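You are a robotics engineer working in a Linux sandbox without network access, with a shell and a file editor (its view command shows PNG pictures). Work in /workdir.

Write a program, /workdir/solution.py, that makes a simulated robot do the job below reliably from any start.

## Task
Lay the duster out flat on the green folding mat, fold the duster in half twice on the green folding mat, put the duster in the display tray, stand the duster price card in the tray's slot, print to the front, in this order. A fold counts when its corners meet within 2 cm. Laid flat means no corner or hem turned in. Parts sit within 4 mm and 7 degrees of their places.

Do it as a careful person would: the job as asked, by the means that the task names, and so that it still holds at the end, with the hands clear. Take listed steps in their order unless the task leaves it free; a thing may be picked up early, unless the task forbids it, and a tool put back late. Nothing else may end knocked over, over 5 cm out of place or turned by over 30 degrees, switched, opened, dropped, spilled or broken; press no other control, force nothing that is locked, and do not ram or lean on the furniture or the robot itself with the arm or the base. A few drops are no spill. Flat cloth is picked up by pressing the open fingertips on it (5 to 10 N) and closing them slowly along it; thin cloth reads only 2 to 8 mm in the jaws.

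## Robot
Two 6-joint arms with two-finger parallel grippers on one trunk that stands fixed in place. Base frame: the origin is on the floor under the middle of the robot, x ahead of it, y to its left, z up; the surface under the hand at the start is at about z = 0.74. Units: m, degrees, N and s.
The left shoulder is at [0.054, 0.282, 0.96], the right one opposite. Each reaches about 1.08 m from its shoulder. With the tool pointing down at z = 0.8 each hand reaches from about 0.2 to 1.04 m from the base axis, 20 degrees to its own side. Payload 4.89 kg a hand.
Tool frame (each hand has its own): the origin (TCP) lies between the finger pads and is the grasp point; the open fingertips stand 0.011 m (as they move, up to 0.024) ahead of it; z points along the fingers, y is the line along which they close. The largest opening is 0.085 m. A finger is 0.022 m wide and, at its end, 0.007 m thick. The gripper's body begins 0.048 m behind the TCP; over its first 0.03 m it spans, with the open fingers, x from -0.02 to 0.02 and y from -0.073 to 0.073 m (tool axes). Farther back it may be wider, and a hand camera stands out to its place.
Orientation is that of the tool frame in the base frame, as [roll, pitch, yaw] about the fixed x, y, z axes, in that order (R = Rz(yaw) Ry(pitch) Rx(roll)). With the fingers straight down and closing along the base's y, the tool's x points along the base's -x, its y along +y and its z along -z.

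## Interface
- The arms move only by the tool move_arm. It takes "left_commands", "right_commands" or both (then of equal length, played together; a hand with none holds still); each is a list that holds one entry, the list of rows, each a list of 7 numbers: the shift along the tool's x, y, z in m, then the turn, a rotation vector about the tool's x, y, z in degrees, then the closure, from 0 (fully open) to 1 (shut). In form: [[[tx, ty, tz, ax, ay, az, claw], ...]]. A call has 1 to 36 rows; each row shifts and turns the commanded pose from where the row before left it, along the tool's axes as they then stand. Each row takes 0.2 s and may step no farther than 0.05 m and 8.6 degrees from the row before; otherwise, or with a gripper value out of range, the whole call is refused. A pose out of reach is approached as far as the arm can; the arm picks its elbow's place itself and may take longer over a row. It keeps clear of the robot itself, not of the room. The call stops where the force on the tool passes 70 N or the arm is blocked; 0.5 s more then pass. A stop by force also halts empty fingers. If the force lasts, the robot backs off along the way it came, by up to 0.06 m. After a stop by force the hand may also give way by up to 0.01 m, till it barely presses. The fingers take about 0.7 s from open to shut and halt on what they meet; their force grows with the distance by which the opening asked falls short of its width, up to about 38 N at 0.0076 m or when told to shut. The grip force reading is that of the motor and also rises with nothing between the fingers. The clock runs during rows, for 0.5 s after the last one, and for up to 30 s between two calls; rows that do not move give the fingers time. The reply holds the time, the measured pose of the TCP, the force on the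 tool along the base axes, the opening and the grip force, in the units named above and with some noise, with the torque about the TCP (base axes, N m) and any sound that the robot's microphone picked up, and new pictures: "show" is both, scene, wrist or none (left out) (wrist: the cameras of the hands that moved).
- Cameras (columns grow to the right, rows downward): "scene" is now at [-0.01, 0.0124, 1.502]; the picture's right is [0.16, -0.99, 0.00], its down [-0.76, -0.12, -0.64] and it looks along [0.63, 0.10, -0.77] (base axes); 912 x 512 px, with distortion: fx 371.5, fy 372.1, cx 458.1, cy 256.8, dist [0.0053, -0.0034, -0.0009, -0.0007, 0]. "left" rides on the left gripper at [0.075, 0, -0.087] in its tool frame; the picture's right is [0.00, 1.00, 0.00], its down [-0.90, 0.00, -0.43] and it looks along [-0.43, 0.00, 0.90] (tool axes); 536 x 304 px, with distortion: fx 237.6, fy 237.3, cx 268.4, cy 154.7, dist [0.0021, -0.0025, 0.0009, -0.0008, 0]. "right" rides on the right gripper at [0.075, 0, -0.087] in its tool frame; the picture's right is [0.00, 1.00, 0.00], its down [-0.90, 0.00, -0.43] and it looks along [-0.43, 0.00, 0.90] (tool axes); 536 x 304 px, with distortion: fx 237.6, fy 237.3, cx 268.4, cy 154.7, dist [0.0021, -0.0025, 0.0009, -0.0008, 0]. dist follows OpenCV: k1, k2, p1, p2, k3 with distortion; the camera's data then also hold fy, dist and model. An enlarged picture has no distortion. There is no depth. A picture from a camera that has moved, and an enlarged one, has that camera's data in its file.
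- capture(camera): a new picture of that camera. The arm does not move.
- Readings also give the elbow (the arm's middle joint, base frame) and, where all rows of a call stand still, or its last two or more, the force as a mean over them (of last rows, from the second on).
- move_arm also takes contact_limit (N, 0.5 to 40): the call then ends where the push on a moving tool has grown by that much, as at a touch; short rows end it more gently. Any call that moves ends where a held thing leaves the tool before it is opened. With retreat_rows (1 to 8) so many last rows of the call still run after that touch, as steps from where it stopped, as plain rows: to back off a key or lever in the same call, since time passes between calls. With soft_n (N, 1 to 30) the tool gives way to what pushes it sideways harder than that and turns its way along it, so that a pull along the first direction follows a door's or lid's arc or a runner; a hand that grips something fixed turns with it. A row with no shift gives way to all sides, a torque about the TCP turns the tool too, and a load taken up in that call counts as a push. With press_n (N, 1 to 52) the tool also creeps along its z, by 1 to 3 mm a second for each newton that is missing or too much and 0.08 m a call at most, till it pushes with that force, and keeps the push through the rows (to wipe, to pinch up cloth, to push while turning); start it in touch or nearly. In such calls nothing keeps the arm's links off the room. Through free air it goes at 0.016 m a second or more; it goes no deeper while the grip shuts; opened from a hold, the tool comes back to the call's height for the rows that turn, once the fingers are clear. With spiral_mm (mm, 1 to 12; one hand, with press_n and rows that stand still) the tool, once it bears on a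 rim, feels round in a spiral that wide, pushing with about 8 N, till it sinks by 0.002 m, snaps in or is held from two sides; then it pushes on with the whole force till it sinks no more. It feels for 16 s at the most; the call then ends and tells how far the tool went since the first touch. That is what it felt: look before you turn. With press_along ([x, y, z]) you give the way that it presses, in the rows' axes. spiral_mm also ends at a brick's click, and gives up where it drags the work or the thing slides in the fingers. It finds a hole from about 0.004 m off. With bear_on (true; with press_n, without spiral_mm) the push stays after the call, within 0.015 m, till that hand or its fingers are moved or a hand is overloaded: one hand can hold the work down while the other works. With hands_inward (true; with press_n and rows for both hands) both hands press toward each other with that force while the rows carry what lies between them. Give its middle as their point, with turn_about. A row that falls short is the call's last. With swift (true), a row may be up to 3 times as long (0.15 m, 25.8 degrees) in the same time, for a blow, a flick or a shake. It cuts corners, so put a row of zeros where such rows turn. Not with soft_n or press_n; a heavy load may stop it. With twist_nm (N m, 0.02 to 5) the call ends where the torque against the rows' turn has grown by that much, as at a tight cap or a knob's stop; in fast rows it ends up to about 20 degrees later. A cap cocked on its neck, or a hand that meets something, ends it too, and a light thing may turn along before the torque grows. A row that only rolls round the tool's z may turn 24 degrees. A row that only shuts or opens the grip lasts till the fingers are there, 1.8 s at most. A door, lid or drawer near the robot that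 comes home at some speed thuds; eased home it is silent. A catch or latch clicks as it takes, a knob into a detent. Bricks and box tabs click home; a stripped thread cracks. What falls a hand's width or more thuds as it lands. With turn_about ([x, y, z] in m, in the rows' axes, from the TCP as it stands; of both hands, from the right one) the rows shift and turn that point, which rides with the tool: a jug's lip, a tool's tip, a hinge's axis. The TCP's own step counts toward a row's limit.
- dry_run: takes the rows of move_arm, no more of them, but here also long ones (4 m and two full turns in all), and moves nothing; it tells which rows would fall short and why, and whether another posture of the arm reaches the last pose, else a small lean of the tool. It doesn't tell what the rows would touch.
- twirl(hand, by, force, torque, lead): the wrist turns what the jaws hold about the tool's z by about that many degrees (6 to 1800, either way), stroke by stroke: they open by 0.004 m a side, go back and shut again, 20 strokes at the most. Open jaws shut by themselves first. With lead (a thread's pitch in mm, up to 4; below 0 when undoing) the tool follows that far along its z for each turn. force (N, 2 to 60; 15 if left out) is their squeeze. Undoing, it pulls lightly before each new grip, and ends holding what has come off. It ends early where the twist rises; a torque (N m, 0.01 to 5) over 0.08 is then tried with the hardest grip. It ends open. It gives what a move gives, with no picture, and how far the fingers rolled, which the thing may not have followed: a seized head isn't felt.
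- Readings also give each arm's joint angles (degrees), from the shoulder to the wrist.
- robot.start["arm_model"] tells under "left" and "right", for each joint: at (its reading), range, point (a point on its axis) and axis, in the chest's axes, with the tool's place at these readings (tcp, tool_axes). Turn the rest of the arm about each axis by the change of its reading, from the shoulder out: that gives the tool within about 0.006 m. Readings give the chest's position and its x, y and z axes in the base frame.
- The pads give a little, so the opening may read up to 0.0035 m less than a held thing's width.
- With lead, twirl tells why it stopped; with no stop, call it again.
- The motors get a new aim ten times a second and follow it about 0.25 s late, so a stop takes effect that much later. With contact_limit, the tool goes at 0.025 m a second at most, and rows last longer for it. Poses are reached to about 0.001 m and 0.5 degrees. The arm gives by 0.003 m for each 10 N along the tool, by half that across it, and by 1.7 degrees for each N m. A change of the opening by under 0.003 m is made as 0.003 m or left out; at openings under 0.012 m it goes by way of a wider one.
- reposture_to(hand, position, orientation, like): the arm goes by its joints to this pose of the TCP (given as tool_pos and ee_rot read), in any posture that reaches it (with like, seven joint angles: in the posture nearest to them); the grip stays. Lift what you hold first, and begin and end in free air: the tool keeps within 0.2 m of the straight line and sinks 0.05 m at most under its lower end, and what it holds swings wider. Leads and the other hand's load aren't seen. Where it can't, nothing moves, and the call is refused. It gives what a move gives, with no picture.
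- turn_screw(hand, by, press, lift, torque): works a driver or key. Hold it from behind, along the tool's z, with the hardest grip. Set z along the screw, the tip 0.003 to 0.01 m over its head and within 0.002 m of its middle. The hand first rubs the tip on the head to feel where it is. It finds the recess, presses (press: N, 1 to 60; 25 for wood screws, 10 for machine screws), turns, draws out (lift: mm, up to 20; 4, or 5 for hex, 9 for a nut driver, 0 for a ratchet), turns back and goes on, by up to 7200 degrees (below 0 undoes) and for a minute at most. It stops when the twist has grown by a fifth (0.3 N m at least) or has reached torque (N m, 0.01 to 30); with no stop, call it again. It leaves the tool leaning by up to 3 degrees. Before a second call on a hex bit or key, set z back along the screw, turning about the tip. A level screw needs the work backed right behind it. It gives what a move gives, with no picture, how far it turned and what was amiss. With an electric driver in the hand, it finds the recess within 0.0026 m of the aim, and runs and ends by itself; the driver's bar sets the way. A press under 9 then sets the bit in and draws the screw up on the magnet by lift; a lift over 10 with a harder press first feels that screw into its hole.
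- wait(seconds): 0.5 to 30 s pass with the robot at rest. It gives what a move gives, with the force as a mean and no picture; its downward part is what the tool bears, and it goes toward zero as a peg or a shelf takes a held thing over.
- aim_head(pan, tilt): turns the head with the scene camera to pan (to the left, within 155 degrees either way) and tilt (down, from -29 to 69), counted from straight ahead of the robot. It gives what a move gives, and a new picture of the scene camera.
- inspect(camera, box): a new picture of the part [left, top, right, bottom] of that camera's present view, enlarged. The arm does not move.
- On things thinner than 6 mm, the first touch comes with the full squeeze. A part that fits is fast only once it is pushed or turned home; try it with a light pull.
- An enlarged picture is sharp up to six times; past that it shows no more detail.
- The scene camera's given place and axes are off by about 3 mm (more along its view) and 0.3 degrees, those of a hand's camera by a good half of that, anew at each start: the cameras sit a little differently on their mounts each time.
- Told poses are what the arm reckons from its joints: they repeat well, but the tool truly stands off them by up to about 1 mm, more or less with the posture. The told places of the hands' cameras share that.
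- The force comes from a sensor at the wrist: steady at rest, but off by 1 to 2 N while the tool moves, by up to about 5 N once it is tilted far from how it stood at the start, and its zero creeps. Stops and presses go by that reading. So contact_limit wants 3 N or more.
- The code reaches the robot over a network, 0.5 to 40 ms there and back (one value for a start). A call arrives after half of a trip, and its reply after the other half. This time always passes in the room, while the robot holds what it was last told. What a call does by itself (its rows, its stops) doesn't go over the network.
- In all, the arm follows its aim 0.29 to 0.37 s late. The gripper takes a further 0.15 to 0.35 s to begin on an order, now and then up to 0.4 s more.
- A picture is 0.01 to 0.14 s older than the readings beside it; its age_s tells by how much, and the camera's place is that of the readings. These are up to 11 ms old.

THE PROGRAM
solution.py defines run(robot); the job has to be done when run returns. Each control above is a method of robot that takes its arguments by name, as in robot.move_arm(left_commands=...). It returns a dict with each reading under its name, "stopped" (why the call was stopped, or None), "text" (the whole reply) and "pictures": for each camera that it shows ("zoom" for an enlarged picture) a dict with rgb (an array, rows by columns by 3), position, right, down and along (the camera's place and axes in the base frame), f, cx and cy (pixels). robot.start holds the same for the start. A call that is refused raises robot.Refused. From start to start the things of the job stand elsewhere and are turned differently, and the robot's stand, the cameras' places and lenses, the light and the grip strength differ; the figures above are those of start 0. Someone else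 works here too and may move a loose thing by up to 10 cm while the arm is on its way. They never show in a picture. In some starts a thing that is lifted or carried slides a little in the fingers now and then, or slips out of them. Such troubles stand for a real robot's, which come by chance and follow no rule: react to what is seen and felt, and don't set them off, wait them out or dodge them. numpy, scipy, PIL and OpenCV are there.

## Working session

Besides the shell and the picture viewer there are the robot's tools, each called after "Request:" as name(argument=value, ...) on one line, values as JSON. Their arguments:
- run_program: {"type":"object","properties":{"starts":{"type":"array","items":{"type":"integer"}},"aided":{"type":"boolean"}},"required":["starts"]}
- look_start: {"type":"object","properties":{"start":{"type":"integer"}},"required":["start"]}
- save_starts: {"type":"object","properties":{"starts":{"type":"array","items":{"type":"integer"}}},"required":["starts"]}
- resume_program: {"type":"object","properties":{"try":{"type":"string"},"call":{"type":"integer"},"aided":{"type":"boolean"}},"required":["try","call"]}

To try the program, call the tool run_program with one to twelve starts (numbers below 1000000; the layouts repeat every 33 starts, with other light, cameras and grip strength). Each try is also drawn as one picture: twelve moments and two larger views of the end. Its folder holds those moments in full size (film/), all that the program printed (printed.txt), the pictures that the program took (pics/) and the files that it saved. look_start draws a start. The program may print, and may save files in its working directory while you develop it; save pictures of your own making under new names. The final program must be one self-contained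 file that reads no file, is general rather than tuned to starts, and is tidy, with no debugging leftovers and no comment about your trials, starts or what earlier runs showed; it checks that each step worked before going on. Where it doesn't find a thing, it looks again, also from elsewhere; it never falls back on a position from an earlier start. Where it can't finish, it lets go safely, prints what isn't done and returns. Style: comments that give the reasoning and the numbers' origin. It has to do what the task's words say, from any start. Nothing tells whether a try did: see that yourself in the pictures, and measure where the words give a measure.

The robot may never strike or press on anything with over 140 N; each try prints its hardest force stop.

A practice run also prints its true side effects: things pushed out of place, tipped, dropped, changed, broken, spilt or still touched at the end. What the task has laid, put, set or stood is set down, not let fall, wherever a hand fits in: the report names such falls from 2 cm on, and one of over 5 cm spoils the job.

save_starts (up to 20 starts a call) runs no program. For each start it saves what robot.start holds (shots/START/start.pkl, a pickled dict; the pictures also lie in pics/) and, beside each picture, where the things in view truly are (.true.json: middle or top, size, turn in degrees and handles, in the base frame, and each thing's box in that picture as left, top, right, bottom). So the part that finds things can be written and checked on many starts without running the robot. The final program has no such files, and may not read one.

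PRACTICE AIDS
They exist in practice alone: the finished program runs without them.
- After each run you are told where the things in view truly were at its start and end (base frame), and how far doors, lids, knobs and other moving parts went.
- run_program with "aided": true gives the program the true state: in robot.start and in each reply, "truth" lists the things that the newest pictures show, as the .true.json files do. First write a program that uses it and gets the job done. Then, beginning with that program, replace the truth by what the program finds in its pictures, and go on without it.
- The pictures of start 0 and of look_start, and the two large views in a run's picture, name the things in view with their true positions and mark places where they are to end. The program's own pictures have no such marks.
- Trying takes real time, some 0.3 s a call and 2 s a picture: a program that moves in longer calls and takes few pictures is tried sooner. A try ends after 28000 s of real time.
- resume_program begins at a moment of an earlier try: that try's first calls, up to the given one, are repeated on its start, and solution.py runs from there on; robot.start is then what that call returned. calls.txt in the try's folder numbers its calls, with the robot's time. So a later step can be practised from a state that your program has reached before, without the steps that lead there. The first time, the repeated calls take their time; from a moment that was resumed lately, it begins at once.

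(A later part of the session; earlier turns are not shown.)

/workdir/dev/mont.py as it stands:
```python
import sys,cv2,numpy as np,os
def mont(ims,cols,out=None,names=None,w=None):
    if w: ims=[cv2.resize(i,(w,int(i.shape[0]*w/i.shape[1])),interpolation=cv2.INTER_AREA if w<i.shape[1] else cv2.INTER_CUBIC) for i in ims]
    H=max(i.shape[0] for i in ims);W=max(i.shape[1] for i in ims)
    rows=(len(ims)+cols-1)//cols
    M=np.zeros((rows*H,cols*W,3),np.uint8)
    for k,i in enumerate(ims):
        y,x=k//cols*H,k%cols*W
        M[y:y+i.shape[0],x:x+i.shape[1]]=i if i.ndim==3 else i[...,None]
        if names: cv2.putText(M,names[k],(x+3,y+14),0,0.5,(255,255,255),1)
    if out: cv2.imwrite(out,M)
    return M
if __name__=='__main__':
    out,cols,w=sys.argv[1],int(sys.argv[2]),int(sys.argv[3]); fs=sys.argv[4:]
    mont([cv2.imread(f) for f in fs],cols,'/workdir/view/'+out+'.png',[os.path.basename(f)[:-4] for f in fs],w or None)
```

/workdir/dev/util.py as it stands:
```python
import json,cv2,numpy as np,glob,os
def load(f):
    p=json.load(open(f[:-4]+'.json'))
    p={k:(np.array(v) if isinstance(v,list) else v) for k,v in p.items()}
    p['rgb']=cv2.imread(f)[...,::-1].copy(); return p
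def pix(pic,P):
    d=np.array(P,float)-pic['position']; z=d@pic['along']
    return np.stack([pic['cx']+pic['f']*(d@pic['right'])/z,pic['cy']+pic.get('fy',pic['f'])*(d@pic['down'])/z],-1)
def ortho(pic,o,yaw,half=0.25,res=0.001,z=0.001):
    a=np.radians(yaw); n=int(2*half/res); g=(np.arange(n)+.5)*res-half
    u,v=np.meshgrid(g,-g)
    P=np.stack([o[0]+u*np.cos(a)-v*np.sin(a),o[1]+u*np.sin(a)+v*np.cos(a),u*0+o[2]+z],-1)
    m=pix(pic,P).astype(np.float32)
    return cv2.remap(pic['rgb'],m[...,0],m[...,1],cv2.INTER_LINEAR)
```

Request:
run_program(starts=[0,1,2,3,4,5,6,7,8,9,10], aided=true)

```text
start 0: the program ran to its end; ended at 54 s after 34 calls; force stops 0; side effects: none; picture: runs/026_start0/film.png
truly, at the start (base frame, m): duster middle [0.859, 0.192, 0.759], its own corners [[0.842, 0.275, 0.743], [0.771, 0.186, 0.743], [0.803, 0.039, 0.743], [0.993, 0.248, 0.743]], 41% lying open; green folding mat top [0.776, 0.206, 0.742], turned -135.0 degrees; tray top [0.497, 0.005, 0.744], turned -135.0 degrees; duster price card middle [0.64, -0.088, 0.782], turned -139.0 degrees; card stand middle [0.641, -0.089, 0.752], turned -139.0 degrees; display tray middle [0.502, 0.001, 0.765], turned -135.0 degrees
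truly, at the end (base frame, m): duster middle [0.859, 0.192, 0.759], its own corners [[0.842, 0.275, 0.743], [0.771, 0.186, 0.743], [0.803, 0.039, 0.743], [0.993, 0.248, 0.743]], 41% lying open; tray top [0.497, 0.005, 0.744], turned -135.0 degrees; duster price card middle [0.55, -0.049, 0.758], turned -135.0 degrees; card stand middle [0.639, -0.087, 0.752], turned -139.0 degrees; display tray middle [0.502, 0.001, 0.765], turned -135.0 degrees

start 1: the program ran to its end; ended at 54 s after 34 calls; force stops 0; side effects: none; picture: runs/026_start1/film.png
truly, at the start (base frame, m): duster middle [0.764, 0.121, 0.76], its own corners [[0.751, 0.203, 0.743], [0.676, 0.111, 0.743], [0.725, -0.034, 0.743], [0.89, 0.171, 0.743]], 40% lying open; green folding mat top [0.741, 0.171, 0.742], turned -135.0 degrees; tray top [0.462, -0.03, 0.744], turned -135.0 degrees; duster price card middle [0.617, -0.2, 0.782], turned -162.0 degrees; card stand middle [0.618, -0.201, 0.752], turned -162.0 degrees; travel bottle middle [0.858, 0.457, 0.793], turned -163.0 degrees; display tray middle [0.466, -0.035, 0.765], turned -135.0 degrees; price ticket middle [0.946, 0.412, 0.808], turned -135.0 degrees; travel bottle middle [0.9, 0.521, 0.793], turned -150.0 degrees
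truly, at the end (base frame, m): duster middle [0.764, 0.121, 0.76], its own corners [[0.751, 0.203, 0.743], [0.676, 0.111, 0.743], [0.725, -0.034, 0.743], [0.89, 0.171, 0.743]], 40% lying open; tray top [0.462, -0.03, 0.744], turned -135.0 degrees; duster price card middle [0.515, -0.083, 0.758], turned -135.0 degrees; display tray middle [0.466, -0.035, 0.765], turned -135.0 degrees; card stand middle [0.617, -0.2, 0.752], turned -162.0 degrees

start 2: the program ran to its end; ended at 52 s after 34 calls; force stops 0; side effects: none; picture: runs/026_start2/film.png
truly, at the start (base frame, m): duster middle [0.822, 0.109, 0.759], its own corners [[0.817, 0.201, 0.743], [0.739, 0.115, 0.743], [0.775, -0.041, 0.743], [0.933, 0.146, 0.743]], 40% lying open; green folding mat top [0.741, 0.171, 0.742], turned -135.0 degrees; tray top [0.462, -0.03, 0.744], turned -135.0 degrees; duster price card middle [0.655, -0.168, 0.782], turned -154.0 degrees; card stand middle [0.656, -0.169, 0.752], turned -154.0 degrees; display tray middle [0.466, -0.035, 0.765], turned -135.0 degrees; travel bottle middle [0.858, 0.457, 0.793], turned -163.0 degrees; price ticket middle [0.946, 0.412, 0.808], turned -135.0 degrees; travel bottle middle [0.9, 0.521, 0.793], turned -150.0 degrees
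truly, at the end (base frame, m): duster middle [0.822, 0.109, 0.759], its own corners [[0.817, 0.201, 0.743], [0.739, 0.115, 0.743], [0.775, -0.041, 0.743], [0.933, 0.146, 0.743]], 40% lying open; tray top [0.462, -0.03, 0.744], turned -135.0 degrees; duster price card middle [0.575, -0.143, 0.753], turned -137.0 degrees; display tray middle [0.466, -0.035, 0.765], turned -135.0 degrees; card stand middle [0.655, -0.168, 0.752], turned -154.0 degrees

start 3: the program ran to its end; ended at 54 s after 34 calls; force stops 0; side effects: none; picture: runs/026_start3/film.png
truly, at the start (base frame, m): duster middle [0.828, 0.201, 0.758], its own corners [[0.81, 0.28, 0.743], [0.762, 0.182, 0.743], [0.777, 0.057, 0.743], [0.955, 0.217, 0.743]], 39% lying open; green folding mat top [0.741, 0.242, 0.742], turned -135.0 degrees; tray top [0.462, 0.04, 0.744], turned -135.0 degrees; duster price card middle [0.711, -0.144, 0.782], turned -156.0 degrees; card stand middle [0.711, -0.145, 0.752], turned -156.0 degrees; travel bottle middle [0.858, 0.528, 0.793], turned -163.0 degrees; travel bottle middle [0.9, 0.592, 0.793], turned -150.0 degrees; price ticket middle [0.946, 0.483, 0.808], turned -135.0 degrees; display tray middle [0.466, 0.036, 0.765], turned -135.0 degrees; travel bottle middle [0.964, 0.634, 0.793], turned -95.0 degrees; price ticket middle [1.007, 0.543, 0.808], turned -135.0 degrees
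truly, at the end (base frame, m): duster middle [0.828, 0.201, 0.758], its own corners [[0.81, 0.28, 0.743], [0.762, 0.182, 0.743], [0.777, 0.057, 0.743], [0.955, 0.217, 0.743]], 39% lying open; tray top [0.462, 0.04, 0.744], turned -135.0 degrees; duster price card middle [0.577, -0.075, 0.741], turned -138.0 degrees; display tray middle [0.466, 0.036, 0.765], turned -135.0 degrees; card stand middle [0.71, -0.143, 0.752], turned -156.0 degrees

start 4: the program ran to its end; ended at 51 s after 34 calls; force stops 0; side effects: none; picture: runs/026_start4/film.png
truly, at the start (base frame, m): duster middle [0.746, 0.137, 0.761], its own corners [[0.751, 0.217, 0.744], [0.653, 0.128, 0.759], [0.66, 0.037, 0.743], [0.793, 0.139, 0.772]], 36% lying open; green folding mat top [0.741, 0.171, 0.742], turned -135.0 degrees; tray top [0.462, -0.03, 0.744], turned -135.0 degrees; duster price card middle [0.693, -0.192, 0.782], turned -100.0 degrees; display tray middle [0.466, -0.035, 0.765], turned -135.0 degrees; travel bottle middle [0.858, 0.457, 0.793], turned -163.0 degrees; card stand middle [0.694, -0.192, 0.752], turned -100.0 degrees; travel bottle middle [0.9, 0.521, 0.793], turned -150.0 degrees; price ticket middle [0.946, 0.412, 0.808], turned -135.0 degrees
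truly, at the end (base frame, m): duster middle [0.746, 0.137, 0.761], its own corners [[0.751, 0.217, 0.744], [0.653, 0.128, 0.759], [0.66, 0.037, 0.743], [0.793, 0.139, 0.772]], 36% lying open; tray top [0.462, -0.03, 0.744], turned -135.0 degrees; duster price card middle [0.516, -0.084, 0.758], turned -135.0 degrees; display tray middle [0.466, -0.035, 0.765], turned -135.0 degrees; card stand middle [0.692, -0.192, 0.752], turned -100.0 degrees

start 5: the program crashed; ended at 7 s after 6 calls; force stops 0; side effects: none; picture: runs/026_start5/film.png
truly, at the start (base frame, m): duster middle [0.819, 0.295, 0.759], its own corners [[0.809, 0.38, 0.743], [0.731, 0.296, 0.743], [0.758, 0.161, 0.743], [0.937, 0.325, 0.743]], 41% lying open; green folding mat top [0.741, 0.313, 0.742], turned -135.0 degrees; tray top [0.462, 0.111, 0.744], turned -135.0 degrees; duster price card middle [0.662, -0.053, 0.782], turned -164.0 degrees; card stand middle [0.662, -0.054, 0.752], turned -164.0 degrees; display tray middle [0.466, 0.107, 0.765], turned -135.0 degrees; travel bottle middle [0.858, 0.599, 0.793], turned -163.0 degrees; price ticket middle [0.946, 0.553, 0.808], turned -135.0 degrees; travel bottle middle [0.9, 0.663, 0.793], turned -150.0 degrees
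truly, at the end (base frame, m): duster middle [0.819, 0.295, 0.759], its own corners [[0.809, 0.38, 0.743], [0.731, 0.296, 0.743], [0.758, 0.161, 0.743], [0.937, 0.325, 0.743]], 41% lying open; green folding mat top [0.741, 0.313, 0.742], turned -135.0 degrees; tray top [0.462, 0.111, 0.744], turned -135.0 degrees; duster price card middle [0.662, -0.053, 0.782], turned -164.0 degrees; price ticket middle [0.946, 0.553, 0.808], turned -135.0 degrees; card stand middle [0.662, -0.054, 0.752], turned -164.0 degrees; travel bottle middle [0.858, 0.599, 0.793], turned -163.0 degrees; price ticket middle [1.007, 0.614, 0.808], turned -135.0 degrees; display tray middle [0.466, 0.107, 0.765], turned -135.0 degrees; travel bottle middle [0.9, 0.663, 0.793], turned -150.0 degrees; price ticket middle [1.067, 0.675, 0.809], turned -135.0 degrees; travel bottle middle [0.964, 0.705, 0.793], turned -95.0 degrees; counter rack middle [1.137, 0.666, 0.79], turned -135.0 degrees
Traceback (most recent call last):
  File "solution.py", line 341, in run
    try: go(s,T,m)
         ~~^^^^^^^
  File "solution.py", line 359, in go
    s.zoom(h,sq(top,0.07),'cardzoom')
    ~~~~~~^^^^^^^^^^^^^^^^^^^^^^^^^^^
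  File "solution.py", line 333, in zoom
    z=s.robot.inspect(camera=cam,box=[int(lo[0]),int(lo[1]),int(hi[0]),int(hi[1])])
Refused: -166 is not a number from 0 to 304

start 6: the program ran to its end; ended at 42 s after 34 calls; force stops 0; side effects: none; picture: runs/026_start6/film.png
truly, at the start (base frame, m): duster middle [0.755, 0.097, 0.759], its own corners [[0.742, 0.19, 0.743], [0.664, 0.1, 0.743], [0.69, -0.025, 0.743], [0.857, 0.095, 0.743]], 40% lying open; green folding mat top [0.741, 0.171, 0.742], turned -135.0 degrees; tray top [0.462, -0.03, 0.744], turned -135.0 degrees; duster price card middle [0.722, -0.192, 0.782], turned -155.0 degrees; travel bottle middle [0.858, 0.457, 0.793], turned -163.0 degrees; travel bottle middle [0.9, 0.521, 0.793], turned -150.0 degrees; price ticket middle [0.946, 0.412, 0.808], turned -135.0 degrees; display tray middle [0.466, -0.035, 0.765], turned -135.0 degrees; card stand middle [0.722, -0.193, 0.752], turned -155.0 degrees; travel bottle middle [0.964, 0.564, 0.793], turned -95.0 degrees; price ticket middle [1.007, 0.473, 0.808], turned -135.0 degrees
truly, at the end (base frame, m): duster middle [0.755, 0.097, 0.759], its own corners [[0.742, 0.19, 0.743], [0.664, 0.1, 0.743], [0.69, -0.025, 0.743], [0.857, 0.095, 0.743]], 40% lying open; tray top [0.462, -0.03, 0.744], turned -135.0 degrees; duster price card middle [0.596, -0.122, 0.741], turned -134.0 degrees; display tray middle [0.466, -0.035, 0.765], turned -135.0 degrees; card stand middle [0.722, -0.193, 0.752], turned -155.0 degrees

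start 7: the program crashed; ended at 7 s after 6 calls; force stops 0; side effects: none; picture: runs/026_start7/film.png
truly, at the start (base frame, m): duster middle [0.889, 0.183, 0.762], its own corners [[0.894, 0.261, 0.743], [0.796, 0.173, 0.747], [0.814, 0.096, 0.743], [1.024, 0.197, 0.743]], 36% lying open; green folding mat top [0.776, 0.206, 0.742], turned -135.0 degrees; tray top [0.497, 0.005, 0.744], turned -135.0 degrees; duster price card middle [0.801, -0.122, 0.782], turned -144.0 degrees; display tray middle [0.502, 0.001, 0.765], turned -135.0 degrees; card stand middle [0.801, -0.122, 0.752], turned -144.0 degrees; travel bottle middle [0.893, 0.493, 0.793], turned -163.0 degrees
truly, at the end (base frame, m): duster middle [0.889, 0.183, 0.762], its own corners [[0.894, 0.261, 0.743], [0.796, 0.173, 0.747], [0.814, 0.096, 0.743], [1.024, 0.197, 0.743]], 36% lying open; green folding mat top [0.776, 0.206, 0.742], turned -135.0 degrees; tray top [0.497, 0.005, 0.744], turned -135.0 degrees; duster price card middle [0.801, -0.122, 0.782], turned -144.0 degrees; card stand middle [0.801, -0.122, 0.752], turned -144.0 degrees; price ticket middle [0.981, 0.447, 0.808], turned -135.0 degrees; price ticket middle [1.042, 0.508, 0.808], turned -135.0 degrees; travel bottle middle [0.893, 0.493, 0.793], turned -163.0 degrees; display tray middle [0.502, 0.001, 0.765], turned -135.0 degrees; counter rack leaflet middle [1.387, 0.345, 0.873], turned -135.0 degrees; counter rack middle [1.172, 0.56, 0.79], turned -135.0 degrees
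Traceback (most recent call last):
  File "solution.py", line 341, in run
    try: go(s,T,m)
         ~~^^^^^^^
  File "solution.py", line 359, in go
    s.zoom(h,sq(top,0.07),'cardzoom')
    ~~~~~~^^^^^^^^^^^^^^^^^^^^^^^^^^^
  File "solution.py", line 333, in zoom
    z=s.robot.inspect(camera=cam,box=[int(lo[0]),int(lo[1]),int(hi[0]),int(hi[1])])
Refused: -50 is not a number from 0 to 304

start 8: the program ran to its end; ended at 4 s after 3 calls; force stops 0; side effects: none; picture: runs/026_start8/film.png
truly, at the start (base frame, m): duster middle [0.678, -0.558, 0.761], its own corners [[0.754, -0.514, 0.743], [0.636, -0.479, 0.743], [0.547, -0.58, 0.743], [0.772, -0.65, 0.742]], 37% lying open; green folding mat top [0.695, -0.453, 0.742], turned -180.0 degrees; tray top [0.355, -0.398, 0.744], turned -180.0 degrees; duster price card middle [0.357, -0.63, 0.782], turned -168.0 degrees; display tray middle [0.355, -0.404, 0.765], turned -180.0 degrees; card stand middle [0.357, -0.631, 0.752], turned -168.0 degrees
truly, at the end (base frame, m): duster middle [0.678, -0.558, 0.761], its own corners [[0.754, -0.514, 0.743], [0.636, -0.479, 0.743], [0.547, -0.58, 0.743], [0.772, -0.65, 0.742]], 37% lying open; green folding mat top [0.695, -0.453, 0.742], turned -180.0 degrees; tray top [0.355, -0.398, 0.744], turned -180.0 degrees; duster price card middle [0.357, -0.63, 0.782], turned -168.0 degrees; display tray middle [0.355, -0.404, 0.765], turned -180.0 degrees; card stand middle [0.357, -0.631, 0.752], turned -168.0 degrees

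start 9: the program ran to its end; ended at 53 s after 34 calls; force stops 0; side effects: none; picture: runs/026_start9/film.png
truly, at the start (base frame, m): duster middle [0.786, 0.053, 0.762], its own corners [[0.772, 0.133, 0.743], [0.695, 0.051, 0.743], [0.746, -0.084, 0.743], [0.783, 0.116, 0.786]], 31% lying open; green folding mat top [0.741, 0.171, 0.742], turned -135.0 degrees; tray top [0.462, -0.03, 0.744], turned -135.0 degrees; duster price card middle [0.704, -0.18, 0.782], turned -134.0 degrees; card stand middle [0.705, -0.181, 0.752], turned -134.0 degrees; display tray middle [0.466, -0.035, 0.765], turned -135.0 degrees; travel bottle middle [0.858, 0.457, 0.793], turned -163.0 degrees; price ticket middle [0.946, 0.412, 0.808], turned -135.0 degrees
truly, at the end (base frame, m): duster middle [0.786, 0.053, 0.762], its own corners [[0.772, 0.133, 0.743], [0.695, 0.051, 0.743], [0.746, -0.084, 0.743], [0.783, 0.116, 0.786]], 31% lying open; tray top [0.462, -0.03, 0.744], turned -135.0 degrees; duster price card middle [0.518, -0.081, 0.758], turned -135.0 degrees; display tray middle [0.466, -0.035, 0.765], turned -135.0 degrees; card stand middle [0.704, -0.18, 0.752], turned -134.0 degrees

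start 10: the program ran to its end; ended at 31 s after 34 calls; force stops 0; side effects: none; picture: runs/026_start10/film.png
truly, at the start (base frame, m): duster middle [0.812, 0.047, 0.76], its own corners [[0.79, 0.128, 0.743], [0.717, 0.027, 0.768], [0.735, -0.073, 0.743], [0.92, 0.047, 0.741]], 40% lying open; green folding mat top [0.741, 0.171, 0.742], turned -135.0 degrees; tray top [0.462, -0.03, 0.744], turned -135.0 degrees; duster price card middle [0.578, -0.171, 0.782], turned -136.0 degrees; travel bottle middle [0.858, 0.457, 0.793], turned -163.0 degrees; card stand middle [0.579, -0.171, 0.752], turned -136.0 degrees; price ticket middle [0.946, 0.412, 0.808], turned -135.0 degrees; travel bottle middle [0.9, 0.521, 0.793], turned -150.0 degrees; price ticket middle [1.007, 0.473, 0.808], turned -135.0 degrees; travel bottle middle [0.964, 0.564, 0.793], turned -95.0 degrees; display tray middle [0.466, -0.035, 0.765], turned -135.0 degrees
truly, at the end (base frame, m): duster middle [0.812, 0.047, 0.76], its own corners [[0.79, 0.128, 0.743], [0.717, 0.027, 0.768], [0.735, -0.073, 0.743], [0.92, 0.047, 0.741]], 40% lying open; tray top [0.462, -0.03, 0.744], turned -135.0 degrees; duster price card middle [0.516, -0.083, 0.758], turned -135.0 degrees; card stand middle [0.579, -0.171, 0.752], turned -136.0 degrees; display tray middle [0.466, -0.035, 0.765], turned -135.0 degrees
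```

```bash
cd /workdir; ls; ls src dev; ls -d runs/* 2>/dev/null | tail -20; cat src/a1.py
```

```text
dev
pics
runs
shots
solution.py
src
start0
view
dev:
c1.py
d1.py
d2.py
d3.py
d4.py
d5.py
d6.py
d7.py
e1.py
e10.py
e11.py
e12.py
e13.py
e14.py
e15.py
e16.py
e17.py
e18.py
e2.py
e3.py
e4.py
e5.py
e6.py
e7.py
e8.py
e9.py
last.py
lib0.py
list.py
log.py
m1.py
mont.py
s2.py
s3.py
s4.py
s5.py
s6.py
t1.py
util.py

src:
a1.py
a2.py
runs/025_start231
runs/025_start264
runs/025_start297
runs/025_start33
runs/025_start330
runs/025_start363
runs/025_start396
runs/025_start66
runs/025_start99
runs/026_start0
runs/026_start1
runs/026_start10
runs/026_start2
runs/026_start3
runs/026_start4
runs/026_start5
runs/026_start6
runs/026_start7
runs/026_start8
runs/026_start9
import re
from collections import namedtuple

import cv2
import numpy as np
from scipy import ndimage, optimize
from scipy.spatial.transform import Rotation

HANDS = ('left', 'right')
SIDE = {'left': -1, 'right': 1}
X, Y, UP = np.eye(3)
ZERO = np.zeros(3)
JAW = 0.085          # largest opening
MAT_TOP = 0.742      # the given table height and the 2 mm mat
MAT = np.array([0.40, 0.39])


class Setback(Exception):
    """A step did not work, or cannot be done as things lie."""


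# ---------------------------------------------------------------- geometry

def point(x, y, z=0.):
    return np.array([x, y, z], float)


def norm(v):
    return float(np.linalg.norm(v))


def unit(v):
    return np.asarray(v, float) / max(norm(v), 1e-9)


def level(v):
    return point(v[0], v[1])


def toward(degrees):
    return point(np.cos(np.radians(degrees)), np.sin(np.radians(degrees)))


def across(v):
    """The level direction a quarter turn to the left of v."""
    return np.cross(UP, v)


def bearing(v):
    return float(np.degrees(np.arctan2(v[1], v[0])))


def wrap(degrees):
    return (degrees + 180) % 360 - 180


# A place of a hand: the TCP, the bearing that its camera looks along (the fingers close across it),
# and the lean, a level vector in degrees that points the way the fingertips lean.
Pose = namedtuple('Pose', 'at heading lean', defaults=(ZERO,))
CAMERA = point(0.075, 0, -0.087)     # in the tool frame, as given


def axes(pose):
    swing = Rotation.from_rotvec(np.radians(np.cross(pose.lean, UP)))
    return (swing * Rotation.from_euler('z', pose.heading, degrees=True)).as_matrix() @ np.diag([-1., 1., -1.])


def shifted(pose, by):
    return pose._replace(at=pose.at + by)


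def tip_length(opening):
    """How far the fingertips stand ahead of the TCP: they swing forward as they close."""
    return float(np.interp(opening, [0, 0.03, 0.04, 0.06, JAW], [0.024, 0.0235, 0.0225, 0.019, 0.011]))


def on_tips(spot, heading, lean=ZERO, opening=0.):
    """The pose that has the middle of the fingertips over spot and their lowest edge at its height."""
    tool = axes(Pose(spot, heading, lean))
    edge = 0.011 * abs(tool[2, 0]) + (0.007 + opening / 2) * abs(tool[2, 1])
    return Pose(spot - tip_length(opening) * tool[:, 2] + edge * UP, heading, lean)


def hand_balls(pose, opening):
    """The hand as balls (middles, radii): fingers, links, knuckles, body, camera and wrist."""
    half = opening / 2
    balls = [(0, side * y, z, r) for side in (-1, 1) for y, z, r in
             ((half + 0.002, 0.008, 0.013), (half + 0.012, -0.022, 0.018), (0.043 + half / 4, -0.063, 0.022))]
    balls = np.array(balls + [(0, 0, -0.1, 0.042), (0, 0, -0.16, 0.042), (*CAMERA, 0.03), (0, 0, -0.24, 0.06)])
    return pose.at + balls[:, :3] @ axes(pose).T, balls[:, 3]


# ---------------------------------------------------------------- moving

class Arms:
    """Readings and moves in a work frame, which is set on the mat once that is found."""

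    def __init__(self, robot):
        self.robot = robot
        self.now = robot.start
        self.origin, self.frame = MAT_TOP * UP, np.eye(3)
        self.closure = {h: float(np.clip(1 - self.width(h) / JAW, 0, 1)) for h in HANDS}

    def local(self, place):
        return (np.asarray(place, float) - self.origin) @ self.frame

    def base(self, hand):
        return self.local(np.add(self.robot.start['chest position'], self.robot.start['arm_model'][hand]['point'][0]))

    def at(self, hand):
        return self.local(self.now[hand + '_tool_pos'])

    def tool(self, hand):
        return self.frame.T @ Rotation.from_euler('xyz', self.now[hand + '_ee_rot'], degrees=True).as_matrix()

    def force(self, hand):
        return np.array(self.now[hand + '_contact_force'], float) @ self.frame

    def width(self, hand):
        return self.now[hand + '_grip_width']

    def holds(self, hand):
        """Empty jaws read 0; a single layer of cloth or the card reads 1.3 mm or more."""
        return self.closure[hand] == 1 and self.width(hand) > 0.0007

    def tips(self, hand):
        return self.at(hand) + tip_length(self.width(hand)) * self.tool(hand)[:, 2]

    def pose(self, hand):
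        tool = self.tool(hand)
        lean = unit(level(tool[:, 2])) * np.degrees(np.arccos(np.clip(-tool[2, 2], -1, 1)))
        upright = Rotation.from_rotvec(np.radians(np.cross(lean, UP))).inv().apply(tool[:, 0])
        return Pose(self.at(hand), bearing(-upright), lean)

    # The link lengths below are read off robot.start['arm_model'].

    def plane(self, hand, pose):
        """The wrist's middle, and the bearing of the plane that the long links swing in, 0.134 m beside it."""
        wrist = pose.at - 0.242 * axes(pose)[:, 2] - self.base(hand)
        return wrist, bearing(wrist) - SIDE[hand] * np.degrees(np.arcsin(0.134 / max(norm(wrist[:2]), 0.2)))

    def reaches(self, hand, pose):
        """The two long links span 0.817 m; 2 cm are kept in hand, as a straight elbow follows badly."""
        wrist, plane = self.plane(hand, pose)
        normal = toward(plane + 90)
        span = wrist + 0.1 * unit(np.cross(normal, axes(pose)[:, 2]))
        return norm(span - (span @ normal) * normal) < 0.797

    def twist(self, hand, pose):
        """About the reading of the last joint, which stops at 175 degrees either way."""
        return wrap(pose.heading - self.plane(hand, pose)[1])

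    def reach(self, hand, spot, heading, lean=ZERO, opening=0., square=False, most=45):
        """The fingertips on spot, leaning away from the shoulder no more than it takes to get there.

        With square the lean stays across the closing line, so that both fingers stand equally low."""
        out = unit(level(spot - self.base(hand)))
        if square:
            out = toward(heading) * np.sign(out @ toward(heading))
        for extra in np.arange(0, 90, 1.5):
            pose = on_tips(spot, heading, lean + extra * out, opening)
            if norm(pose.lean) > most:
                break
            if self.reaches(hand, pose):
                return pose
        raise Setback(f'a place is out of the {hand} hand\'s reach')

    def rows(self, ways, step):
        """Rows that lead the hands through their lists of poses in step, and the row that ends each leg."""
        now = {h: self.pose(h) for h in ways}
        rows, ends = {h: [] for h in ways}, []
        for leg in zip(*ways.values()):
            goal = dict(zip(ways, leg))
            turn = {h: wrap(goal[h].heading - now[h].heading) for h in ways}
            for h in ways:      # the long way round where the short one would run into the joint's stop
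                turn[h] += 360 * round((self.twist(h, goal[h]) - self.twist(h, now[h]) - turn[h]) / 360)
            count = 1 + int(max(max(norm(goal[h].at - now[h].at) / step,
                                    np.hypot(turn[h], norm(goal[h].lean - now[h].lean)) / 8) for h in ways))
            for h in ways:
                a, b = now[h], goal[h]
                track = [axes(Pose(None, a.heading + turn[h] * k, a.lean + (b.lean - a.lean) * k))
                         for k in np.linspace(0, 1, count + 1)]
                rows[h] += [[*(p.T @ (b.at - a.at) / count), *Rotation.from_matrix(p.T @ q).as_rotvec(degrees=True)]
                            for p, q in zip(track, track[1:])]
            now = goal
            ends.append(len(rows[h]))
        return rows, ends

    def send(self, rows, **options):
        commands = {h + '_commands': [[[float(x) for x in row] for row in rows[h]]] for h in rows}
        self.now = self.robot.move_arm(**commands, **options)
        for h in rows:
            self.closure[h] = rows[h][-1][6]
        return self.now['stopped']

    def move(self, ways, step=0.045, opening=None, rest=0, **options):
        """Takes each hand through its poses; tells whether all got to the last one."""
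        rows, ends = self.rows(ways, step)
        for h in ways:
            closure = self.closure[h] if opening is None else 1 - opening / JAW
            rows[h] = [row + [closure] for row in rows[h] + [[0.] * 6] * rest]
        for first in range(0, ends[-1] + rest, 36):
            stopped = self.send({h: rows[h][first:first + 36] for h in ways}, **options)
            if stopped:
                print('  MOVE', stopped[:90])  #D
                return False
        miss = max(norm(self.at(h) - ways[h][-1].at) for h in ways)  #D
        if miss > 0.006: print('  MISS', round(miss, 3), list(ways))  #D
        return all(norm(self.at(h) - ways[h][-1].at) < 0.012 for h in ways)

    def grip(self, hands, openings, **options):
        """Runs the jaws through these openings. The hair of a shift keeps each row at 0.2 s."""
        return self.send({h: [[0.0004 * (-1) ** k, 0, 0, 0, 0, 0, 1 - opening / JAW]
                              for k, opening in enumerate(openings)] for h in hands}, **options)

    def rise(self, hands, by, **options):
        return self.move({h: [shifted(self.pose(h), by * UP)] for h in hands}, **options)

    def gaze(self, hand, target, distance, heading, lean=ZERO):
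        """The pose whose camera has target at this distance, in the part of its picture that the fingers leave free."""
        out = unit(level(target - self.base(hand)))
        sight = unit([-0.2, 0, 1])      # in the tool frame: midway between the picture's top and the fingertips
        for extra in np.arange(0, 45, 2.):
            pose = Pose(target, heading, lean + extra * out)
            pose = shifted(pose, -axes(pose) @ (CAMERA + distance * sight))
            if self.reaches(hand, pose):
                break
        return pose
```

```bash
cd /workdir; cat src/a2.py; cat dev/log.py; cat dev/c1.py; cat dev/last.py
```

```text
# ---------------------------------------------------------------- seeing

class View:
    """A picture, with its camera placed in the work frame."""

    def __init__(self, picture, arms):
        self.rgb = np.asarray(picture['rgb'], np.float32)
        self.eye = arms.local(picture['position'])
        self.axes = np.array([picture[k] for k in ('right', 'down', 'along')]) @ arms.frame
        self.focal = np.array([picture['f'], picture.get('fy', picture['f'])])
        self.middle = np.array([picture['cx'], picture['cy']])
        self.dist = np.array(picture.get('dist', np.zeros(5)), float)

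    def pixels(self, places):
        d = (np.asarray(places) - self.eye) @ self.axes.T
        x, y = np.moveaxis(np.clip(d[..., :2] / np.maximum(d[..., 2:], 1e-3), -2, 2), -1, 0)
        k1, k2, p1, p2, k3 = self.dist
        r2 = x * x + y * y
        radial = 1 + r2 * (k1 + r2 * (k2 + r2 * k3))
        bent = [x * radial + 2 * p1 * x * y + p2 * (r2 + 2 * x * x), y * radial + p1 * (r2 + 2 * y * y) + 2 * p2 * x * y]
        return np.stack(bent, -1) * self.focal + self.middle

    def colours(self, places):
        """The colours seen at a grid of places; black outside the picture."""
        at = self.pixels(places).astype(np.float32)
        return cv2.remap(self.rgb, at[..., 0], at[..., 1], cv2.INTER_LINEAR)

    def moved(self, place, origin, normal):
        """Where the line of sight to place meets the plane through origin."""
        ray = place - self.eye
        return self.eye + ray * ((origin - self.eye) @ normal) / (ray @ normal)


class Patch:
    """A view drawn to scale on a plane: columns run along first, rows along second."""

    def __init__(self, view, middle, half, pitch=0.001, first=X, second=Y):
        count = np.round(np.broadcast_to(half, 2) / pitch).astype(int)
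        self.pitch, self.steps = pitch, np.array([first, second]) * pitch
        self.corner = middle - count @ self.steps
        cells = np.stack(np.meshgrid(*(np.arange(2 * n + 1) for n in count)), -1)
        self.places = self.place(cells)
        self.rgb = view.colours(self.places)
        self.r, self.g, self.b = np.moveaxis(cv2.GaussianBlur(self.rgb, (0, 0), 0.8), -1, 0)

    def place(self, cells):
        return self.corner + np.asarray(cells) @ self.steps

    def sample(self, image, places):
        cells = (np.asarray(places) - self.corner) @ np.linalg.pinv(self.steps)
        return ndimage.map_coordinates(image.astype(np.float32), [cells[..., 1], cells[..., 0]], order=1)

    # Colours are told by the channels' ratios, which shade and exposure leave alone.

    def green(self):
        return (self.g > 1.35 * self.r + 2) & (self.g > 1.08 * self.b)

    def red(self):
        return (self.r > 1.45 * self.g + 6) & (self.r > 1.45 * self.b + 6) & (self.g < 1.6 * self.b + 6)

    def outline(self, mask):
        """The places along the rim of the mask's largest piece."""
        rims = cv2.findContours(mask.astype(np.uint8), cv2.RETR_EXTERNAL, cv2.CHAIN_APPROX_NONE)[0]
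        return self.place(max(rims, key=cv2.contourArea)[:, 0]) if rims else np.zeros((0, 3))


def bounding_box(places):
    """Middle, sides and bearing (within 45 degrees) of the smallest rectangle round these places."""
    middle, sides, turn = cv2.minAreaRect(places[:, :2].astype(np.float32))
    quarters = round(turn / 90)
    return point(*middle), np.roll(sides, quarters), turn - 90 * quarters


def find_mat(view, near, half):
    """The mat's middle and the bearing of the side that the tray stands at, or None."""
    patch = Patch(view, near, half, 0.003)
    rim = patch.outline(ndimage.binary_opening(patch.green(), iterations=2))
    if len(rim) < 100:
        return None
    middle, sides, turn = bounding_box(rim)
    beside = np.linalg.norm(patch.places - middle, axis=-1) < 0.5
    tray = ndimage.binary_opening(patch.red() & beside, iterations=4)
    if np.abs(sides - MAT.mean()).max() > 0.025 or tray.sum() * patch.pitch ** 2 < 0.01:
        return None
    return middle, turn + 90 * round((bearing(patch.places[tray].mean(0) - middle) - turn) / 90)


import builtins, time
np.set_printoptions(precision=4, suppress=True, linewidth=200)
def print(*a):
    with open('log.txt', 'a') as f: builtins.print(*a, file=f)
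def truth(rep):
    t = rep.get('truth') or []
    if isinstance(t, dict): t = t['things']
    return {x['name']: x for x in t}
import pickle
class Col(Arms):
    def view(s,cam): return View(s.now['pictures'][cam],s)
    def zoom(s,cam,places,tag):
        pose=s.pose(cam); T=axes(pose); pic=s.robot.start['pictures'][cam]
        v=View(pic,s); v.eye=pose.at+T@CAMERA; v.axes=np.array([[0,1,0],[-0.903,0,-0.429],[-0.429,0,0.903]])@T.T
        p=v.pixels(np.array(places)); lo=np.maximum(p.min(0),0); hi=np.minimum(p.max(0),pic['rgb'].shape[1::-1])
        z=s.robot.inspect(camera=cam,box=[int(lo[0]),int(lo[1]),int(hi[0]),int(hi[1])])
        s.keep(tag,z,'zoom'); return z
    def keep(s,tag,rep,cam):
        s.data[tag]=dict(pic=rep['pictures'][cam],truth=truth(rep),now={k:v for k,v in s.now.items() if k not in('pictures','truth','text')}); print(tag,rep['pictures'][cam]['rgb'].shape,s.now['t'])
def sq(c,h,hy=None): return [c+point(a*h,b*(hy or h)) for a in(-1,1) for b in(-1,1)]
def run(robot):
    s=Col(robot); s.data={}; T=truth(robot.start); m=T['green folding mat']; s.origin=np.array(m['top']); s.frame=Rotation.from_euler('z',m['yaw'],degrees=True).as_matrix()
    s.data['frame']=(s.origin,s.frame); t0=time.time()
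    try: go(s,T,m)
    except Setback as e: print('SETBACK',e)
    pickle.dump(s.data,open('data.pkl','wb')); print('t',s.now['t'],round(time.time()-t0))
def go(s,T,m):
    g=s.gaze('left',ZERO,0.56,90); print('gaze',g)
    s.move({'left':[g],'right':[on_tips(point(0.36,0.05,0.3),180)]},rest=2,show='wrist',opening=JAW); s.keep('survey',s.now,'left'); T.update(truth(s.now))
    s.zoom('left',sq(ZERO,0.25),'surveyzoom'); s.zoom('left',sq(point(0.3,0.07),0.17,0.24),'trayzoom')
    d=T['duster']; oc=s.local(d['own_corners']); c=s.local(d['centre']); W={}
    for h,i in(('left',3),('right',2)):
        hd=bearing(c-oc[i])
        if abs(s.twist(h,Pose(oc[i],hd)))>150: hd+=180
        W[h]=[s.reach(h,level(oc[i])+unit(level(c-oc[i]))*0.016+0.11*UP,hd,opening=0.065,square=True)]
    if s.base('left')[0]>0.5: del W['left']
    s.move(W,opening=0.065,rest=2,show='wrist')
    for h in W: s.keep('close'+h,s.now,h)
    h='right'; cd=T['duster price card']; ce=s.local(cd['centre']); hd=cd['yaw']-m['yaw']+180; top=point(ce[0],ce[1],0.076)
    eye=s.gaze('left',point(0.339,0.06,0.07),0.26,90,Y*25); print('eye',eye)
    s.move({h:[on_tips(s.tips(h)+0.06*UP,s.pose(h).heading),on_tips(top+0.05*UP,hd)],'left':[shifted(s.pose('left'),0.1*UP),eye]},opening=0.04,rest=2,show='wrist'); s.keep('card',s.now,h); s.keep('cardL',s.now,'left'); T.update(truth(s.now))
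    s.zoom(h,sq(top,0.07),'cardzoom')
    cd=T['duster price card']; ce=s.local(cd['centre']); top=point(ce[0],ce[1],0.076); p=on_tips(top-0.022*UP,hd)
    s.move({h:[shifted(p,0.03*UP),p]},step=0.02,opening=0.03); s.grip([h],[0.015,0.005,0,0,0]); print('card',s.width(h))
    s.rise([h],0.075,step=0.015); slot=s.local(T['tray']['top'])+Y*0.116; slot[2]=0.048; q=on_tips(slot+0.05*UP,180)
    s.move({h:[shifted(q,0.025*UP),shifted(q,0.005*UP)]},step=0.02,rest=3,show='wrist'); s.keep('over',s.now,h)
    s.zoom('left',[slot+point(a*0.075,0,z) for a in(-1,1) for z in(-0.025,0.085)],'face')
    for k,o in enumerate([0,0.6,-0.6,1.2,-1.2,1.8,-1.8]):
        if k: s.move({h:[shifted(q,0.002*UP+Y*o/1000)]},rest=2)
        s.zoom(h,sq(slot,0.065,0.04),f'slot{k}')
        s.move({h:[shifted(q,-0.022*UP+Y*o/1000)]},step=0.003,contact_limit=3.5); dep=q.at[2]-s.at(h)[2]; print('tap',o,round(dep,4),(s.at(h)-q.at)*1000,s.pose(h).heading,s.force(h))
        s.data[f'slot{k}']['dep']=dep
        if dep>0.01: break
    s.grip([h],[0.02]*3); s.rise([h],0.08,rest=2); z=s.zoom('left',[slot+point(a*0.075,0,z) for a in(-1,1) for z in(-0.025,0.085)],'end'); print(truth(z).get('duster price card'))
import sys; sys.path.insert(0,'/workdir/dev')
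from util import *
from mont import mont
def runs(n=None):
    ds=sorted(glob.glob('/workdir/runs/*_*')); n=n or os.path.basename(ds[-1])[:3]
    return sorted([d for d in ds if os.path.basename(d).startswith(f'{int(n):03d}_')],key=lambda d:int(''.join(c for c in d.split('start')[-1].split('_')[0] if c.isdigit())))
def matof(d):
    s=int(d.split('start')[-1].split('_')[0])%33
    for t in json.load(open(f'/workdir/shots/{s}/pics/000_scene.true.json'))['things']:
        if t['name']=='green folding mat': return t['top'],t['yaw']
def zooms(d): return sorted(glob.glob(d+'/pics/*_zoom.png'))
def logf(d):
    f=glob.glob(d+'/**/log.txt',recursive=True); return open(f[0]).read() if f else ''
```

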